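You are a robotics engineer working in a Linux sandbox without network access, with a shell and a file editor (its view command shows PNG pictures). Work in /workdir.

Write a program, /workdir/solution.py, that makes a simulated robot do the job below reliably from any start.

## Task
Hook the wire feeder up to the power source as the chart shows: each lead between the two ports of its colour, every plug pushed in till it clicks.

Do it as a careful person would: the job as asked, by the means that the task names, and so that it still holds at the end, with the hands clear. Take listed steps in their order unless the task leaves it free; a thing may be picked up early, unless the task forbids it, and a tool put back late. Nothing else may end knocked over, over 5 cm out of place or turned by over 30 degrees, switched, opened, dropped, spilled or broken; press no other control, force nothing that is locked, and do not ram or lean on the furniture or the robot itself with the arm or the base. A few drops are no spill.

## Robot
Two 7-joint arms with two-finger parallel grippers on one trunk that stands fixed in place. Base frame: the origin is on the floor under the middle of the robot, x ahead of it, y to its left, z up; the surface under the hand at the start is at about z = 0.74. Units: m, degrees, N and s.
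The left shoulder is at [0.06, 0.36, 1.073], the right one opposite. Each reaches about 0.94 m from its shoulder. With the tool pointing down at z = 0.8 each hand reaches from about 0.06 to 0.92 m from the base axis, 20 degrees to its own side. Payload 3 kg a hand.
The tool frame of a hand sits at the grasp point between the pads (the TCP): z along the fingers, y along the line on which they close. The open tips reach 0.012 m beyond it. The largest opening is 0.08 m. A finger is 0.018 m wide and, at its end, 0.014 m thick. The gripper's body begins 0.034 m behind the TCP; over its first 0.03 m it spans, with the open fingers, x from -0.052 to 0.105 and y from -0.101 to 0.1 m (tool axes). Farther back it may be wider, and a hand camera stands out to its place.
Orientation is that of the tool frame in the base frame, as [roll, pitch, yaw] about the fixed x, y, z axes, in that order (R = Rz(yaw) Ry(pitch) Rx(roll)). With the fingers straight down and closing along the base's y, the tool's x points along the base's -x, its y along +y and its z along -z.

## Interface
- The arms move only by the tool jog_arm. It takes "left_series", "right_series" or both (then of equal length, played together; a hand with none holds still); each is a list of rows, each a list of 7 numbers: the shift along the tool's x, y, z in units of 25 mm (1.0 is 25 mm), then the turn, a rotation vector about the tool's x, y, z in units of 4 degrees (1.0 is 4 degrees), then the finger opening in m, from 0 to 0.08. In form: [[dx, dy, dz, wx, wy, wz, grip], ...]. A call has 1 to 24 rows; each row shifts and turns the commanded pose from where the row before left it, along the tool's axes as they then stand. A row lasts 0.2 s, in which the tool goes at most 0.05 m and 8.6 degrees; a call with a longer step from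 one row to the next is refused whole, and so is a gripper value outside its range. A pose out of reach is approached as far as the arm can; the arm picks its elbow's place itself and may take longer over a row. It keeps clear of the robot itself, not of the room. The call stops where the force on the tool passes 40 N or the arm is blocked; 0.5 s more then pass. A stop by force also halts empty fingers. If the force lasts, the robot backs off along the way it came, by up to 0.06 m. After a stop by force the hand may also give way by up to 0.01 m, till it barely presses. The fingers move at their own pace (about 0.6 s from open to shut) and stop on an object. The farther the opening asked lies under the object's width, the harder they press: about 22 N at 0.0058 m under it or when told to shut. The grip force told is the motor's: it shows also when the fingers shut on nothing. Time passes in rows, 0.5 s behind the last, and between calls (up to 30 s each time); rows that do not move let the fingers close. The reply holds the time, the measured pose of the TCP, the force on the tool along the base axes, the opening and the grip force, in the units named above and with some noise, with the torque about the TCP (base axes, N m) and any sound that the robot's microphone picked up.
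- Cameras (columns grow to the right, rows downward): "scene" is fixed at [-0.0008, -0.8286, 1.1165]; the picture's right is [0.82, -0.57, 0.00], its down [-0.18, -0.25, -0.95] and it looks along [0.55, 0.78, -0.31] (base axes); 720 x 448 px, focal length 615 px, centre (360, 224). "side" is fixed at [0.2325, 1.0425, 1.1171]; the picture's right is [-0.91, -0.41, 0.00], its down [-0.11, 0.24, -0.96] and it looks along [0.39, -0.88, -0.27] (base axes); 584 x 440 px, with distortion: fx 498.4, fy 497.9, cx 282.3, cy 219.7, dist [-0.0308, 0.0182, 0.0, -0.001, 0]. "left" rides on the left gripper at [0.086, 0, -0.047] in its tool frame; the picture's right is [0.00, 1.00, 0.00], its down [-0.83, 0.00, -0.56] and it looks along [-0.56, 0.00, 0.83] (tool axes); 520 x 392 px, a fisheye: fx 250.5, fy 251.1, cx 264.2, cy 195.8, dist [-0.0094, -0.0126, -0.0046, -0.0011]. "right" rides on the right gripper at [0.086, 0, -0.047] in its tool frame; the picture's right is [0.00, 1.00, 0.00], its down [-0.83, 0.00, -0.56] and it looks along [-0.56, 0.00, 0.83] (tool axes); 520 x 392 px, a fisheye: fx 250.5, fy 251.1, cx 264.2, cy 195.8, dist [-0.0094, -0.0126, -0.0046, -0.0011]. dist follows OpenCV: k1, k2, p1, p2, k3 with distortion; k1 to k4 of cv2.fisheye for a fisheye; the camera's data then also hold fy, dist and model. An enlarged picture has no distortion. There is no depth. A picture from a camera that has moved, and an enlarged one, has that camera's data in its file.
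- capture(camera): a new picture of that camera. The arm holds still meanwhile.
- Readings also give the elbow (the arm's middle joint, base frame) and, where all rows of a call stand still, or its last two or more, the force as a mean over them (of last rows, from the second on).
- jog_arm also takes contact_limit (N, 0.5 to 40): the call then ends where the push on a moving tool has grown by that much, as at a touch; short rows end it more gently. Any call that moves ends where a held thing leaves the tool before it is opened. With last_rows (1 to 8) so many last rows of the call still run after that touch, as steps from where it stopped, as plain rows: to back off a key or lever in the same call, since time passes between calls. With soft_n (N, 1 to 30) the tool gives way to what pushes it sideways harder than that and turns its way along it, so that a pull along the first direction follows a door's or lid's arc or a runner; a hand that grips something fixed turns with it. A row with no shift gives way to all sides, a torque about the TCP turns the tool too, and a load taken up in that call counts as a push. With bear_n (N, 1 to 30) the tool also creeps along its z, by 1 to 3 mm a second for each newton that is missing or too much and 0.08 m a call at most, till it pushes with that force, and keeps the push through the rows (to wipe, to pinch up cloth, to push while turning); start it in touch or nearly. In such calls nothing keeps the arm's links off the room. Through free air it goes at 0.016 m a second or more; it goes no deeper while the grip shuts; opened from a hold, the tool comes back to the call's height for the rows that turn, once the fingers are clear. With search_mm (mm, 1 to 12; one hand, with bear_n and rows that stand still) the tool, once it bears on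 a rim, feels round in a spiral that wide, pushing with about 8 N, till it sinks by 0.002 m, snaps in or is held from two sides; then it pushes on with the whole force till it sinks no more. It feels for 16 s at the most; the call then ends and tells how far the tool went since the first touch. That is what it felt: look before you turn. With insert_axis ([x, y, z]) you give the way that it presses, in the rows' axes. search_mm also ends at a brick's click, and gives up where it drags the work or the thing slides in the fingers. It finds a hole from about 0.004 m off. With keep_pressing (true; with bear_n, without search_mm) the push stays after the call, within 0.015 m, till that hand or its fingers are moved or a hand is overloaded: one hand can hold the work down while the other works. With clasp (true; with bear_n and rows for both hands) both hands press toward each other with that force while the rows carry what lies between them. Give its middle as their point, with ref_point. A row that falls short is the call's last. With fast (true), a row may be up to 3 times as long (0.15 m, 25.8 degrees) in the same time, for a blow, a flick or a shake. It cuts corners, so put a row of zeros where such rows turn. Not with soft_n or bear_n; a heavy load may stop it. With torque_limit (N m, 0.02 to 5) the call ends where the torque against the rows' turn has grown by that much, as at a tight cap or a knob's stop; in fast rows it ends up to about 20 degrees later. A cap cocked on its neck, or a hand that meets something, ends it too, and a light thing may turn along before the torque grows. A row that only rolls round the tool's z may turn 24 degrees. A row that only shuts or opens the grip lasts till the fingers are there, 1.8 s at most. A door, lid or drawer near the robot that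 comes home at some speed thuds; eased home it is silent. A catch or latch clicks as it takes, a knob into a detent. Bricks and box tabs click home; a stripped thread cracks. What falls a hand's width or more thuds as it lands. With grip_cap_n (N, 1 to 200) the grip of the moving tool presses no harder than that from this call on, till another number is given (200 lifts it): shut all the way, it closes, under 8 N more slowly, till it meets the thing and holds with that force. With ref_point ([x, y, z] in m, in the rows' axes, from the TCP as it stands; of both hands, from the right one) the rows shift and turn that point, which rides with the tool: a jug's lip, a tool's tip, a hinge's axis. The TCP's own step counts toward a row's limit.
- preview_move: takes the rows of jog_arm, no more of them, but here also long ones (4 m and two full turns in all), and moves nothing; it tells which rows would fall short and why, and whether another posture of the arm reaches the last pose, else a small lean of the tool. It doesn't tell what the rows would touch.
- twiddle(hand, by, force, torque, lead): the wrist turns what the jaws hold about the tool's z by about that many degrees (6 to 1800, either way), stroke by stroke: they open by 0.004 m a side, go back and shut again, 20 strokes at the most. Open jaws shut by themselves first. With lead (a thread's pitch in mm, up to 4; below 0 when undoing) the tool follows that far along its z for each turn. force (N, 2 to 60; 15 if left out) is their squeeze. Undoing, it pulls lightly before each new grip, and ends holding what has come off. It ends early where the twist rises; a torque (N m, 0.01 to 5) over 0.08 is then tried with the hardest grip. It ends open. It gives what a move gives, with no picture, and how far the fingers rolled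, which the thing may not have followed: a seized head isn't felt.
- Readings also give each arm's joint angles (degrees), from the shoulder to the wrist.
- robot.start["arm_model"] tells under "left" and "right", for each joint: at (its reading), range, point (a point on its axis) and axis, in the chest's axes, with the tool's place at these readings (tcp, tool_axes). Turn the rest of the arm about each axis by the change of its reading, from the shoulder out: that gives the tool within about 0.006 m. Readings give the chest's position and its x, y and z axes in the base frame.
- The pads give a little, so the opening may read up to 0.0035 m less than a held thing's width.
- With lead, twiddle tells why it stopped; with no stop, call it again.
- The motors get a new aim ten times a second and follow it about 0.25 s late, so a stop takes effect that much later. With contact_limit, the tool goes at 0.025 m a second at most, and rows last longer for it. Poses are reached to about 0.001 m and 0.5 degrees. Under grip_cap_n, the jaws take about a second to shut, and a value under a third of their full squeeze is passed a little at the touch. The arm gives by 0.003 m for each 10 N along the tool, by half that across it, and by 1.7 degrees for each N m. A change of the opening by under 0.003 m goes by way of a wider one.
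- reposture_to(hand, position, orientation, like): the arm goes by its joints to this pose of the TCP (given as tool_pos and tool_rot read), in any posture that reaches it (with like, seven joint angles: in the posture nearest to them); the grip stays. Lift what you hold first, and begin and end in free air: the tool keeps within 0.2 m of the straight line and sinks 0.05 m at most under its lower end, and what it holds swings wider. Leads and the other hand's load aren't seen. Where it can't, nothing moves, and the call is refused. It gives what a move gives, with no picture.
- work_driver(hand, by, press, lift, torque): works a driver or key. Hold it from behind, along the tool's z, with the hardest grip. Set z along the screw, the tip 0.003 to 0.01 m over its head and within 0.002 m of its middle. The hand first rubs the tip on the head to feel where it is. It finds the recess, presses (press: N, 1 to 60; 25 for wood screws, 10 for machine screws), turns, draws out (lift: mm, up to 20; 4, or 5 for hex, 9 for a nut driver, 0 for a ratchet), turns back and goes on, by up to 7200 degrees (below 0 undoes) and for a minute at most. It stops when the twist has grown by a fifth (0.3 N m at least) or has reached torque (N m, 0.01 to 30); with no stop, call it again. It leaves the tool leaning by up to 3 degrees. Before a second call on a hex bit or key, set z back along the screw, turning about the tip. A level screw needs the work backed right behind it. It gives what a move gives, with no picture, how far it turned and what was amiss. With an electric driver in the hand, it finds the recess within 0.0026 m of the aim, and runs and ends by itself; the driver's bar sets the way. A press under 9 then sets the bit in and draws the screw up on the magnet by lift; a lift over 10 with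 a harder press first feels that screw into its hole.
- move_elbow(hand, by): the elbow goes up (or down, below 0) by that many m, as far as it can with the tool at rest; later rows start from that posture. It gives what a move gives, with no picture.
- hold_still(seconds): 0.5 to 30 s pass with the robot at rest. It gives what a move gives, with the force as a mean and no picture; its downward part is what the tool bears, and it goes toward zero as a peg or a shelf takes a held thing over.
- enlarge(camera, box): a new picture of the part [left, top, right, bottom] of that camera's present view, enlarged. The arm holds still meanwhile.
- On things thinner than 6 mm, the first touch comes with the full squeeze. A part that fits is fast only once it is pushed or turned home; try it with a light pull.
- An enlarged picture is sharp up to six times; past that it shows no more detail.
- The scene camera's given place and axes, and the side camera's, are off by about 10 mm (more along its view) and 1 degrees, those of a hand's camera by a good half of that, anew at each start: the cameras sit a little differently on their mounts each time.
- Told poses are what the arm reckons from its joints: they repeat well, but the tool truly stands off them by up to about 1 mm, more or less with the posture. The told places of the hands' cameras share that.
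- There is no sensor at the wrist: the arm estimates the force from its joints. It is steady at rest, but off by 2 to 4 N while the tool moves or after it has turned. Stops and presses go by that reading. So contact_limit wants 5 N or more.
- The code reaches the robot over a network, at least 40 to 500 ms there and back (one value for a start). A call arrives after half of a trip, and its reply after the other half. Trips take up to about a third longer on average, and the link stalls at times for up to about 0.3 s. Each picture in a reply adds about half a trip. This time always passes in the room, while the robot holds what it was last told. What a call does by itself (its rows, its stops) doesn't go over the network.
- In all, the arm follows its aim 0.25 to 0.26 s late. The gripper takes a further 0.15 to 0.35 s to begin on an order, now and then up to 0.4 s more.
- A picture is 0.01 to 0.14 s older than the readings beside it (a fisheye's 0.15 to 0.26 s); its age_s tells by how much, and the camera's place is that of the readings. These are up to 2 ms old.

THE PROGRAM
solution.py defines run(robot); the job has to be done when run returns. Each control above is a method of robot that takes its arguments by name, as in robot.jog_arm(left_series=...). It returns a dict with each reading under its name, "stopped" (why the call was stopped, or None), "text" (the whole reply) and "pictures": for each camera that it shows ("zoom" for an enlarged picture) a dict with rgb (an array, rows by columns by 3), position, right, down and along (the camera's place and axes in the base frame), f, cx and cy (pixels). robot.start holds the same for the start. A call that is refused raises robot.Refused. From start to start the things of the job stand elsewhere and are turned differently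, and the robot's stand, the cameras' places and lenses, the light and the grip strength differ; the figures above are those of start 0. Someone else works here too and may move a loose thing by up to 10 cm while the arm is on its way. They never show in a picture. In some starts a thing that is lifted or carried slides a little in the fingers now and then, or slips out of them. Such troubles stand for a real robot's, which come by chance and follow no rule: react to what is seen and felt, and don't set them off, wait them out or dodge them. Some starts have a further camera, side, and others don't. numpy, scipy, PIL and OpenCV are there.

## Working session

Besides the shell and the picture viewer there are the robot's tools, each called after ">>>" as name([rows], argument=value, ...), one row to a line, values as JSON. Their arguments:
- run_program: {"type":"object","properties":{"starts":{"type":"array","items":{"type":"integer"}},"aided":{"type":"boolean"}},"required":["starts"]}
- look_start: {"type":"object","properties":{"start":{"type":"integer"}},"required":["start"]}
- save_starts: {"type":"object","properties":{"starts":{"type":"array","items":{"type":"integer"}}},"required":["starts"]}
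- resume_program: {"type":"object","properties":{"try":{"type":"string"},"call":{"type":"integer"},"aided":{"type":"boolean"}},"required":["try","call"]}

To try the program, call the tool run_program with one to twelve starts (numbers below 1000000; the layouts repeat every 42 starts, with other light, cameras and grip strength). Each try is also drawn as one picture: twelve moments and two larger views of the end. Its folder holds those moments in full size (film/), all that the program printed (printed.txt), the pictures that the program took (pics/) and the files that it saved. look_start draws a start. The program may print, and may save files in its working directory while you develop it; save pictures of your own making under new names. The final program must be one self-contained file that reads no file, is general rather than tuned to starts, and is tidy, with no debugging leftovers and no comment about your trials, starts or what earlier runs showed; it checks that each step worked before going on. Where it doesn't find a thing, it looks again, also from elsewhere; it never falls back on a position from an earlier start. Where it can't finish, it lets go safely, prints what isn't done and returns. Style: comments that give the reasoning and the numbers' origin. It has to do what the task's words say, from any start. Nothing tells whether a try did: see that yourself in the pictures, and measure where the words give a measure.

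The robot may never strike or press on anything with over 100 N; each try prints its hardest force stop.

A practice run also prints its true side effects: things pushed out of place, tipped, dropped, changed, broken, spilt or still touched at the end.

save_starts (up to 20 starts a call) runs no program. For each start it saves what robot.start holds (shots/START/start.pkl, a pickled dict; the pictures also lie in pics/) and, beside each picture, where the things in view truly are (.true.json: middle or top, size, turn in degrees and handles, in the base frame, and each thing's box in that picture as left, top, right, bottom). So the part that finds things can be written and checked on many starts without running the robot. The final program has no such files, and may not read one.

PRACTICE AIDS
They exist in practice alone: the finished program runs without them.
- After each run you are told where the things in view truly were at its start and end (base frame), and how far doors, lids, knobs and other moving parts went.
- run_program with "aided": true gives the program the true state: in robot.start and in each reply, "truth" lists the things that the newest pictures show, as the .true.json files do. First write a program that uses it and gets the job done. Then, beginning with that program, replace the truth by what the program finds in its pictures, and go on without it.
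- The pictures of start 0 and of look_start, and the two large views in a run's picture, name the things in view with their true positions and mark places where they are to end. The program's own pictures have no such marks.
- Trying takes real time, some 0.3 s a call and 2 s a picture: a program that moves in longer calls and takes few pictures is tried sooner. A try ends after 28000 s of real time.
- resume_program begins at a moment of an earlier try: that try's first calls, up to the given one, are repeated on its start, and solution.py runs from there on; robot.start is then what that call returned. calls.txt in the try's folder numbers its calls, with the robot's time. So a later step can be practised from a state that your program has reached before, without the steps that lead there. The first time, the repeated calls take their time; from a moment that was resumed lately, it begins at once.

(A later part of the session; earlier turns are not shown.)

>>> run_program(starts=[20,21,22,23,24,25,26,27,28,29,30,31])

```text
start 20: the program ran to its end; ended at 1115 s after 565 calls; force stops 0; side effects: none; picture: runs/018_start20/film.png
truly, at the start (base frame, m): blue water hose middle [0.331, 0.318, 0.745]; blue plug middle [0.476, 0.289, 0.749], turned -126.0 degrees; blue plug middle [0.402, 0.189, 0.749], turned -126.0 degrees; black welding cable middle [0.296, 0.054, 0.746]; black plug middle [0.43, 0.116, 0.752], turned -90.0 degrees; black plug middle [0.431, -0.008, 0.752], turned -90.0 degrees; red water hose middle [0.284, -0.087, 0.747]; red plug middle [0.43, -0.057, 0.749], turned -104.0 degrees; red plug middle [0.4, -0.178, 0.749], turned -100.0 degrees; grey control lead middle [0.3, -0.206, 0.745]; grey plug middle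 [0.418, -0.121, 0.751], turned -82.0 degrees; grey plug middle [0.442, -0.243, 0.751], turned -79.0 degrees; green gas hose middle [0.336, -0.561, 0.745]; green plug middle [0.434, -0.451, 0.749], turned -67.0 degrees; green plug middle [0.483, -0.565, 0.749], turned -67.0 degrees; power source middle [0.733, 0.024, 0.886], turned -91.0 degrees
truly, at the end (base frame, m): blue water hose middle [0.416, -0.187, 0.772]; blue plug middle [0.522, -0.021, 0.784], turned -91.0 degrees; blue plug middle [0.515, -0.357, 0.784], turned -90.0 degrees; black welding cable middle [0.42, -0.039, 0.766]; black plug middle [0.521, 0.126, 0.784], turned -91.0 degrees; black plug middle [0.511, -0.209, 0.784], turned -91.0 degrees; red water hose middle [0.397, -0.187, 0.758]; red plug middle [0.521, -0.07, 0.784], turned -91.0 degrees; red plug middle [0.515, -0.308, 0.784], turned -90.0 degrees; grey control lead middle [0.396, -0.041, 0.763]; grey plug middle [0.52, 0.077, 0.784], turned -91.0 degrees; grey plug middle [0.511, -0.161, 0.784], turned -90.0 degrees; green gas hose middle [0.403, -0.116, 0.769]; green plug middle [0.522, 0.028, 0.784], turned -91.0 degrees; green plug middle [0.514, -0.259, 0.784], turned -90.0 degrees; hook-up chart middle [0.688, 0.38, 0.847], turned -85.0 degrees
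All ten plugs have clicked into the ports of their colours.

start 21: the program ran to its end; ended at 1279 s after 707 calls; force stops 0; side effects: none; picture: runs/018_start21/film.png
truly, at the start (base frame, m): blue water hose middle [0.318, 0.06, 0.744]; blue plug middle [0.426, 0.162, 0.749], turned -71.0 degrees; blue plug middle [0.465, 0.044, 0.749], turned -71.0 degrees; black welding cable middle [0.408, -0.102, 0.748]; black plug middle [0.535, -0.026, 0.752], turned -84.0 degrees; black plug middle [0.548, -0.149, 0.752], turned -84.0 degrees; red water hose middle [0.416, -0.148, 0.745]; red plug middle [0.553, -0.092, 0.749], turned -93.0 degrees; red plug middle [0.548, -0.216, 0.749], turned -92.0 degrees; grey control lead middle [0.346, -0.317, 0.745]; grey plug middle [0.489, -0.293, 0.751], turned -106.0 degrees; grey plug middle [0.455, -0.412, 0.751], turned -106.0 degrees; green gas hose middle [0.414, -0.458, 0.745]; green plug middle [0.518, -0.354, 0.749], turned -70.0 degrees; green plug middle [0.56, -0.471, 0.749], turned -70.0 degrees; power source middle [0.826, -0.027, 0.886], turned -90.0 degrees
truly, at the end (base frame, m): blue water hose middle [0.512, -0.245, 0.773]; blue plug middle [0.616, -0.077, 0.784], turned -90.0 degrees; blue plug middle [0.614, -0.413, 0.784], turned -89.0 degrees; black welding cable middle [0.514, -0.097, 0.766]; black plug middle [0.612, 0.07, 0.784], turned -90.0 degrees; black plug middle [0.608, -0.265, 0.784], turned -90.0 degrees; red water hose middle [0.493, -0.244, 0.759]; red plug middle [0.616, -0.126, 0.784], turned -90.0 degrees; red plug middle [0.613, -0.364, 0.784], turned -89.0 degrees; grey control lead middle [0.49, -0.1, 0.763]; grey plug middle [0.612, 0.022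, 0.784], turned -90.0 degrees; grey plug middle [0.607, -0.217, 0.784], turned -89.0 degrees; green gas hose middle [0.499, -0.171, 0.767]; green plug middle [0.615, -0.028, 0.784], turned -89.0 degrees; green plug middle [0.611, -0.315, 0.784], turned -90.0 degrees
All ten plugs have clicked into the ports of their colours.

start 22: the program ran to its end; ended at 1082 s after 691 calls; force stops 0; side effects: none; picture: runs/018_start22/film.png
truly, at the start (base frame, m): blue water hose middle [0.35, 0.156, 0.742]; blue plug middle [0.465, 0.249, 0.749], turned -76.0 degrees; blue plug middle [0.495, 0.129, 0.749], turned -76.0 degrees; black welding cable middle [0.448, 0.114, 0.748]; black plug middle [0.586, 0.167, 0.752], turned -94.0 degrees; black plug middle [0.577, 0.043, 0.752], turned -94.0 degrees; red water hose middle [0.451, -0.059, 0.746]; red plug middle [0.588, -0.012, 0.749], turned -93.0 degrees; red plug middle [0.581, -0.135, 0.749], turned -98.0 degrees; grey control lead middle [0.361, -0.129, 0.743]; grey plug middle [0.501, -0.09, 0.751], turned -101.0 degrees; grey plug middle [0.48, -0.213, 0.751], turned -100.0 degrees; green gas hose middle [0.439, -0.389, 0.745]; green plug middle [0.58, -0.347, 0.749], turned -98.0 degrees; green plug middle [0.563, -0.47, 0.749], turned -98.0 degrees; power source middle [0.873, 0.083, 0.886], turned -86.0 degrees
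truly, at the end (base frame, m): blue water hose middle [0.57, -0.128, 0.774]; blue plug middle [0.667, 0.02, 0.784], turned 94.0 degrees; blue plug middle [0.657, -0.314, 0.784], turned -92.0 degrees; black welding cable middle [0.559, -0.006, 0.766]; black plug middle [0.653, 0.166, 0.784], turned -85.0 degrees; black plug middle [0.65, -0.167, 0.784], turned -89.0 degrees; red water hose middle [0.542, -0.148, 0.758]; red plug middle [0.67, -0.029, 0.784], turned -86.0 degrees; red plug middle [0.656, -0.265, 0.784], turned -89.0 degrees; grey control lead middle [0.533, -0.003, 0.763]; grey plug middle [0.656, 0.118, 0.784], turned -86.0 degrees; grey plug middle [0.65, -0.118, 0.784], turned -89.0 degrees; green gas hose middle [0.543, -0.077, 0.773]; green plug middle [0.662, 0.069, 0.784], turned -87.0 degrees; green plug middle [0.654, -0.216, 0.784], turned -89.0 degrees
All ten plugs have clicked into the ports of their colours.

start 23: the program ran to its end; ended at 961 s after 570 calls; force stops 0; side effects: none; picture: runs/018_start23/film.png
truly, at the start (base frame, m): blue water hose middle [0.376, 0.335, 0.745]; blue plug middle [0.507, 0.405, 0.749], turned -87.0 degrees; blue plug middle [0.514, 0.281, 0.749], turned -87.0 degrees; black welding cable middle [0.306, 0.12, 0.746]; black plug middle [0.402, 0.221, 0.752], turned -68.0 degrees; black plug middle [0.454, 0.13, 0.752], turned -66.0 degrees; red water hose middle [0.343, -0.034, 0.747]; red plug middle [0.47, 0.045, 0.749], turned -79.0 degrees; red plug middle [0.483, -0.079, 0.749], turned -87.0 degrees; grey control lead middle [0.27, -0.042, 0.744]; grey plug middle [0.421, -0.021, 0.751], turned -107.0 degrees; grey plug middle [0.373, -0.135, 0.751], turned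 -106.0 degrees; green gas hose middle [0.297, -0.308, 0.745]; green plug middle [0.419, -0.225, 0.749], turned -81.0 degrees; green plug middle [0.438, -0.348, 0.749], turned -81.0 degrees; power source middle [0.775, 0.119, 0.886], turned -90.0 degrees
truly, at the end (base frame, m): blue water hose middle [0.471, -0.096, 0.771]; blue plug middle [0.565, 0.07, 0.784], turned -90.0 degrees; blue plug middle [0.587, -0.259, 0.784], turned -90.0 degrees; black welding cable middle [0.472, 0.052, 0.766]; black plug middle [0.561, 0.217, 0.784], turned -89.0 degrees; black plug middle [0.584, -0.111, 0.784], turned -92.0 degrees; red water hose middle [0.454, -0.099, 0.759]; red plug middle [0.565, 0.021, 0.784], turned -90.0 degrees; red plug middle [0.588, -0.21, 0.784], turned -91.0 degrees; grey control lead middle [0.452, 0.047, 0.764]; grey plug middle [0.561, 0.168, 0.784], turned -90.0 degrees; grey plug middle [0.585, -0.063, 0.784], turned -90.0 degrees; green gas hose middle [0.459, -0.027, 0.769]; green plug middle [0.564, 0.119, 0.784], turned -90.0 degrees; green plug middle [0.587, -0.161, 0.784], turned -90.0 degrees
All ten plugs have clicked into the ports of their colours.

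start 24: the program ran to its end; ended at 961 s after 585 calls; force stops 0; side effects: none; picture: runs/018_start24/film.png
truly, at the start (base frame, m): blue water hose middle [0.419, 0.258, 0.745]; blue plug middle [0.567, 0.247, 0.749], turned -119.0 degrees; blue plug middle [0.507, 0.138, 0.749], turned -119.0 degrees; black welding cable middle [0.37, -0.001, 0.745]; black plug middle [0.507, 0.053, 0.752], turned -93.0 degrees; black plug middle [0.5, -0.07, 0.752], turned -93.0 degrees; red water hose middle [0.441, -0.185, 0.747]; red plug middle [0.573, -0.118, 0.749], turned -88.0 degrees; red plug middle [0.577, -0.242, 0.749], turned -88.0 degrees; grey control lead middle [0.357, -0.274, 0.742]; grey plug middle [0.475, -0.19, 0.751], turned -80.0 degrees; grey plug middle [0.497, -0.312, 0.751], turned -80.0 degrees; green gas hose middle [0.424, -0.59, 0.745]; green plug middle [0.508, -0.469, 0.749], turned -59.0 degrees; green plug middle [0.571, -0.575, 0.749], turned -59.0 degrees
truly, at the end (base frame, m): blue water hose middle [0.56, -0.242, 0.772]; blue plug middle [0.668, -0.075, 0.784], turned -85.0 degrees; blue plug middle [0.663, -0.408, 0.784], turned -91.0 degrees; black welding cable middle [0.558, -0.097, 0.764]; black plug middle [0.653, 0.071, 0.784], turned -85.0 degrees; black plug middle [0.661, -0.261, 0.784], turned -91.0 degrees; red water hose middle [0.545, -0.243, 0.759]; red plug middle [0.672, -0.124, 0.784], turned -85.0 degrees; red plug middle [0.663, -0.359, 0.784], turned -91.0 degrees; grey control lead middle [0.539, -0.099, 0.763]; grey plug middle [0.657, 0.023, 0.784], turned -85.0 degrees; grey plug middle [0.662, -0.212, 0.784], turned -91.0 degrees; green gas hose middle [0.547, -0.172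, 0.769]; green plug middle [0.663, -0.026, 0.784], turned -84.0 degrees; green plug middle [0.663, -0.31, 0.784], turned -91.0 degrees
All ten plugs have clicked into the ports of their colours.

start 25: the program ran to its end; ended at 928 s after 573 calls; force stops 0; side effects: none; picture: runs/018_start25/film.png
truly, at the start (base frame, m): blue water hose middle [0.358, 0.298, 0.745]; blue plug middle [0.463, 0.402, 0.749], turned -70.0 degrees; blue plug middle [0.506, 0.285, 0.749], turned -70.0 degrees; black welding cable middle [0.331, 0.121, 0.746]; black plug middle [0.444, 0.216, 0.752], turned -75.0 degrees; black plug middle [0.476, 0.096, 0.752], turned -75.0 degrees; red water hose middle [0.371, -0.025, 0.745]; red plug middle [0.506, 0.036, 0.749], turned -90.0 degrees; red plug middle [0.505, -0.088, 0.749], turned -90.0 degrees; grey control lead middle [0.288, -0.187, 0.744]; grey plug middle [0.425, -0.138, 0.751], turned -96.0 degrees; grey plug middle [0.413, -0.262, 0.751], turned -96.0 degrees; green gas hose middle [0.348, -0.317, 0.745]; green plug middle [0.503, -0.298, 0.749], turned -116.0 degrees; green plug middle [0.449, -0.41, 0.749], turned -116.0 degrees; power source middle [0.775, 0.119, 0.886], turned -90.0 degrees
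truly, at the end (base frame, m): blue water hose middle [0.468, -0.098, 0.771]; blue plug middle [0.565, 0.07, 0.784], turned -90.0 degrees; blue plug middle [0.577, -0.265, 0.784], turned -91.0 degrees; black welding cable middle [0.471, 0.05, 0.766]; black plug middle [0.561, 0.217, 0.784], turned -89.0 degrees; black plug middle [0.575, -0.118, 0.784], turned -92.0 degrees; red water hose middle [0.45, -0.1, 0.758]; red plug middle [0.565, 0.021, 0.784], turned -90.0 degrees; red plug middle [0.578, -0.216, 0.784], turned -91.0 degrees; grey control lead middle [0.449, 0.043, 0.763]; grey plug middle [0.561, 0.168, 0.784], turned -89.0 degrees; grey plug middle [0.575, -0.07, 0.784], turned -90.0 degrees; green gas hose middle [0.457, -0.038, 0.769]; green plug middle [0.564, 0.119, 0.784], turned -89.0 degrees; green plug middle [0.577, -0.168, 0.784], turned -90.0 degrees
All ten plugs have clicked into the ports of their colours.

start 26: the program ran to its end; ended at 906 s after 518 calls; force stops 0; side effects: none; picture: runs/018_start26/film.png
truly, at the start (base frame, m): blue water hose middle [0.458, 0.368, 0.745]; blue plug middle [0.604, 0.339, 0.749], turned -126.0 degrees; blue plug middle [0.531, 0.239, 0.749], turned -126.0 degrees; black welding cable middle [0.458, 0.084, 0.746]; black plug middle [0.585, 0.158, 0.752], turned -85.0 degrees; black plug middle [0.597, 0.034, 0.752], turned -85.0 degrees; red water hose middle [0.444, -0.105, 0.745]; red plug middle [0.571, -0.029, 0.749], turned -84.0 degrees; red plug middle [0.585, -0.152, 0.749], turned -84.0 degrees; grey control lead middle [0.473, -0.26, 0.745]; grey plug middle [0.605, -0.197, 0.751], turned -90.0 degrees; grey plug middle [0.605, -0.321, 0.751], turned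 -90.0 degrees; green gas hose middle [0.464, -0.501, 0.745]; green plug middle [0.565, -0.393, 0.749], turned -68.0 degrees; green plug middle [0.611, -0.508, 0.749], turned -68.0 degrees; power source middle [0.872, 0.097, 0.886], turned -83.0 degrees
truly, at the end (base frame, m): blue water hose middle [0.566, -0.144, 0.769]; blue plug middle [0.67, 0.022, 0.784], turned -83.0 degrees; blue plug middle [0.677, -0.306, 0.784], turned -94.0 degrees; black welding cable middle [0.562, -0.001, 0.764]; black plug middle [0.647, 0.167, 0.784], turned -82.0 degrees; black plug middle [0.682, -0.158, 0.784], turned -94.0 degrees; red water hose middle [0.555, -0.145, 0.758]; red plug middle [0.676, -0.027, 0.784], turned -83.0 degrees; red plug middle [0.68, -0.257, 0.784], turned -94.0 degrees; grey control lead middle [0.548, -0.007, 0.764]; grey plug middle [0.653, 0.118, 0.784], turned -83.0 degrees; grey plug middle [0.686, -0.11, 0.784], turned -94.0 degrees; green gas hose middle [0.555, -0.076, 0.768]; green plug middle [0.662, 0.07, 0.784], turned -83.0 degrees; green plug middle [0.682, -0.208, 0.784], turned -94.0 degrees
All ten plugs have clicked into the ports of their colours.

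start 27: the program ran to its end; ended at 814 s after 520 calls; force stops 0; side effects: none; picture: runs/018_start27/film.png
truly, at the start (base frame, m): blue water hose middle [0.464, 0.326, 0.745]; blue plug middle [0.586, 0.408, 0.749], turned -78.0 degrees; blue plug middle [0.607, 0.286, 0.749], turned -85.0 degrees; black welding cable middle [0.445, 0.185, 0.746]; black plug middle [0.594, 0.203, 0.752], turned -101.0 degrees; black plug middle [0.557, 0.097, 0.752], turned -106.0 degrees; red water hose middle [0.53, -0.029, 0.745]; red plug middle [0.665, 0.033, 0.749], turned -90.0 degrees; red plug middle [0.665, -0.091, 0.749], turned -90.0 degrees; grey control lead middle [0.437, -0.137, 0.745]; grey plug middle [0.528, -0.024, 0.751], turned -64.0 degrees; grey plug middle [0.582, -0.136, 0.751], turned -64.0 degrees; green gas hose middle [0.516, -0.311, 0.745]; green plug middle [0.646, -0.241, 0.749], turned -87.0 degrees; green plug middle [0.653, -0.365, 0.749], turned -87.0 degrees; power source middle [0.925, 0.119, 0.886], turned -90.0 degrees
truly, at the end (base frame, m): blue water hose middle [0.609, -0.092, 0.77]; blue plug middle [0.715, 0.07, 0.784], turned -90.0 degrees; blue plug middle [0.715, -0.257, 0.784], turned -90.0 degrees; black welding cable middle [0.611, 0.055, 0.764]; black plug middle [0.711, 0.216, 0.784], turned -89.0 degrees; black plug middle [0.711, -0.109, 0.784], turned -91.0 degrees; red water hose middle [0.593, -0.094, 0.757]; red plug middle [0.715, 0.021, 0.784], turned -90.0 degrees; red plug middle [0.715, -0.208, 0.784], turned -90.0 degrees; grey control lead middle [0.59, 0.052, 0.763]; grey plug middle [0.711, 0.168, 0.784], turned -90.0 degrees; grey plug middle [0.711, -0.061, 0.784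], turned -90.0 degrees; green gas hose middle [0.598, -0.021, 0.768]; green plug middle [0.714, 0.119, 0.784], turned -90.0 degrees; green plug middle [0.714, -0.159, 0.784], turned -90.0 degrees
All ten plugs have clicked into the ports of their colours.

start 28: the program ran to its end; ended at 1055 s after 543 calls; force stops 0; side effects: none; picture: runs/018_start28/film.png
truly, at the start (base frame, m): blue water hose middle [0.298, 0.415, 0.745]; blue plug middle [0.443, 0.448, 0.749], turned -102.0 degrees; blue plug middle [0.417, 0.327, 0.749], turned -102.0 degrees; black welding cable middle [0.251, 0.178, 0.746]; black plug middle [0.375, 0.259, 0.752], turned -82.0 degrees; black plug middle [0.392, 0.136, 0.752], turned -82.0 degrees; red water hose middle [0.329, 0.028, 0.745]; red plug middle [0.463, 0.076, 0.749], turned -90.0 degrees; red plug middle [0.463, -0.043, 0.749], turned -100.0 degrees; grey control lead middle [0.297, -0.105, 0.745]; grey plug middle [0.442, -0.099, 0.751], turned -112.0 degrees; grey plug middle [0.394, -0.213, 0.751], turned -113.0 degrees; green gas hose middle [0.404, -0.298, 0.745]; green plug middle [0.55, -0.31, 0.749], turned -119.0 degrees; green plug middle [0.489, -0.418, 0.749], turned -119.0 degrees; wire feeder middle [0.736, -0.111, 0.866], turned -92.0 degrees
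truly, at the end (base frame, m): blue water hose middle [0.414, -0.037, 0.769]; blue plug middle [0.516, 0.128, 0.784], turned -88.0 degrees; blue plug middle [0.522, -0.202, 0.784], turned -92.0 degrees; black welding cable middle [0.416, 0.11, 0.765]; black plug middle [0.508, 0.275, 0.784], turned -88.0 degrees; black plug middle [0.523, -0.055, 0.784], turned -93.0 degrees; red water hose middle [0.399, -0.038, 0.757]; red plug middle [0.517, 0.079, 0.784], turned -88.0 degrees; red plug middle [0.524, -0.153, 0.784], turned -92.0 degrees; grey control lead middle [0.396, 0.106, 0.763]; grey plug middle [0.509, 0.226, 0.784], turned -89.0 degrees; grey plug middle [0.525, -0.006, 0.784], turned -92.0 degrees; green gas hose middle [0.403, 0.037, 0.773]; green plug middle [0.514, 0.178, 0.784], turned -89.0 degrees; green plug middle [0.525, -0.104, 0.784], turned 88.0 degrees; hook-up chart middle [0.61, 0.58, 0.847], turned -89.0 degrees
All ten plugs have clicked into the ports of their colours.

start 29: the program ran to its end; ended at 1194 s after 627 calls; force stops 0; side effects: none; picture: runs/018_start29/film.png
truly, at the start (base frame, m): blue water hose middle [0.348, 0.287, 0.745]; blue plug middle [0.471, 0.369, 0.749], turned -81.0 degrees; blue plug middle [0.49, 0.246, 0.749], turned -81.0 degrees; black welding cable middle [0.324, 0.075, 0.747]; black plug middle [0.47, 0.054, 0.752], turned -123.0 degrees; black plug middle [0.402, -0.051, 0.753], turned -123.0 degrees; red water hose middle [0.36, -0.056, 0.745]; red plug middle [0.5, -0.007, 0.749], turned -96.0 degrees; red plug middle [0.487, -0.131, 0.749], turned -96.0 degrees; grey control lead middle [0.355, -0.215, 0.745]; grey plug middle [0.496, -0.182, 0.751],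 turned -102.0 degrees; grey plug middle [0.47, -0.303, 0.751], turned -102.0 degrees; green gas hose middle [0.43, -0.434, 0.745]; green plug middle [0.567, -0.38, 0.749], turned -93.0 degrees; green plug middle [0.56, -0.504, 0.749], turned -93.0 degrees; wire feeder middle [0.778, -0.211, 0.866], turned -90.0 degrees
truly, at the end (base frame, m): blue water hose middle [0.461, -0.144, 0.77]; blue plug middle [0.56, 0.027, 0.784], turned -86.0 degrees; blue plug middle [0.568, -0.309, 0.784], turned -90.0 degrees; black welding cable middle [0.457, 0.002, 0.765]; black plug middle [0.546, 0.173, 0.784], turned -86.0 degrees; black plug middle [0.564, -0.161, 0.784], turned -91.0 degrees; red water hose middle [0.444, -0.145, 0.758]; red plug middle [0.563, -0.022, 0.784], turned -86.0 degrees; red plug middle [0.568, -0.26, 0.784], turned -90.0 degrees; grey control lead middle [0.437, -0.001, 0.763]; grey plug middle [0.55, 0.124, 0.784], turned -86.0 degrees; grey plug middle [0.564, -0.113, 0.784], turned -90.0 degrees; green gas hose middle [0.447, -0.071, 0.772]; green plug middle [0.556, 0.076, 0.784], turned -86.0 degrees; green plug middle [0.567, -0.211, 0.784], turned 90.0 degrees
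All ten plugs have clicked into the ports of their colours.

start 30: the program ran to its end; ended at 954 s after 595 calls; force stops 0; side effects: none; picture: runs/018_start30/film.png
truly, at the start (base frame, m): blue water hose middle [0.486, 0.34, 0.745]; blue plug middle [0.611, 0.419, 0.749], turned -82.0 degrees; blue plug middle [0.628, 0.297, 0.749], turned -82.0 degrees; black welding cable middle [0.408, 0.141, 0.746]; black plug middle [0.538, 0.21, 0.752], turned -87.0 degrees; black plug middle [0.545, 0.086, 0.752], turned -87.0 degrees; red water hose middle [0.475, -0.035, 0.746]; red plug middle [0.608, 0.031, 0.749], turned -89.0 degrees; red plug middle [0.611, -0.093, 0.749], turned -89.0 degrees; grey control lead middle [0.412, -0.112, 0.745]; grey plug middle [0.542, -0.046, 0.751], turned -88.0 degrees; grey plug middle [0.546, -0.17, 0.751], turned -88.0 degrees; green gas hose middle [0.544, -0.415, 0.745]; green plug middle [0.681, -0.363, 0.749], turned -94.0 degrees; green plug middle [0.673, -0.487, 0.749], turned -94.0 degrees; wire feeder middle [0.867, -0.176, 0.866], turned -94.0 degrees
truly, at the end (base frame, m): blue water hose middle [0.555, -0.091, 0.771]; blue plug middle [0.669, 0.07, 0.784], turned -89.0 degrees; blue plug middle [0.651, -0.261, 0.784], turned -94.0 degrees; black welding cable middle [0.56, 0.055, 0.763]; black plug middle [0.663, 0.216, 0.784], turned -89.0 degrees; black plug middle [0.657, -0.113, 0.784], turned -95.0 degrees; red water hose middle [0.539, -0.091, 0.758]; red plug middle [0.669, 0.021, 0.784], turned -89.0 degrees; red plug middle [0.654, -0.212, 0.784], turned -94.0 degrees; grey control lead middle [0.541, 0.053, 0.763]; grey plug middle [0.664, 0.168, 0.784],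 turned -89.0 degrees; grey plug middle [0.66, -0.065, 0.784], turned -94.0 degrees; green gas hose middle [0.545, -0.02, 0.769]; green plug middle [0.667, 0.119, 0.784], turned -89.0 degrees; green plug middle [0.657, -0.163, 0.784], turned -94.0 degrees
All ten plugs have clicked into the ports of their colours.

start 31: the program ran to its end; ended at 904 s after 563 calls; force stops 0; side effects: none; picture: runs/018_start31/film.png
truly, at the start (base frame, m): blue water hose middle [0.358, 0.278, 0.745]; blue plug middle [0.465, 0.379, 0.749], turned -71.0 degrees; blue plug middle [0.505, 0.262, 0.749], turned -71.0 degrees; black welding cable middle [0.316, 0.12, 0.746]; black plug middle [0.453, 0.174, 0.752], turned -93.0 degrees; black plug middle [0.446, 0.05, 0.752], turned -93.0 degrees; red water hose middle [0.299, -0.03, 0.745]; red plug middle [0.445, -0.007, 0.749], turned -106.0 degrees; red plug middle [0.411, -0.126, 0.749], turned -106.0 degrees; grey control lead middle [0.273, -0.267, 0.745]; grey plug middle [0.392, -0.183, 0.751], turned -80.0 degrees; grey plug middle [0.414, -0.305, 0.751], turned -80.0 degrees; green gas hose middle [0.293, -0.438, 0.745]; green plug middle [0.427, -0.377, 0.749], turned -90.0 degrees; green plug middle [0.426, -0.501, 0.749], turned -90.0 degrees; power source middle [0.711, 0.081, 0.886], turned -88.0 degrees
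truly, at the end (base frame, m): blue water hose middle [0.416, -0.145, 0.77]; blue plug middle [0.503, 0.025, 0.784], turned -88.0 degrees; blue plug middle [0.537, -0.306, 0.784], turned -90.0 degrees; black welding cable middle [0.414, 0.001, 0.767]; black plug middle [0.494, 0.171, 0.784], turned -87.0 degrees; black plug middle [0.531, -0.16, 0.784], turned -90.0 degrees; red water hose middle [0.399, -0.149, 0.758]; red plug middle [0.505, -0.024, 0.784], turned -88.0 degrees; red plug middle [0.536, -0.257, 0.784], turned -90.0 degrees; grey control lead middle [0.393, -0.004, 0.764]; grey plug middle [0.496, 0.123, 0.784], turned -88.0 degrees; grey plug middle [0.531, -0.111, 0.784], turned -89.0 degrees; green gas hose middle [0.403, -0.076, 0.768]; green plug middle [0.5, 0.074, 0.784], turned -88.0 degrees; green plug middle [0.535, -0.209, 0.784], turned -90.0 degrees; hook-up chart middle [0.691, 0.424, 0.847], turned -79.0 degrees
All ten plugs have clicked into the ports of their colours.
```

```bash
cd /workdir; ls runs | tail -15; ls runs/018_start20 | head; wc -l solution.py; md5sum solution.py
```

```text
017_start58
017_start59
017_start61
018_start20
018_start21
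018_start22
018_start23
018_start24
018_start25
018_start26
018_start27
018_start28
018_start29
018_start30
018_start31
calls.txt
film
film.png
pics
printed.txt
solution.py
1475 solution.py
8b9666362151eade72f33b9ac81733f5  solution.py
```

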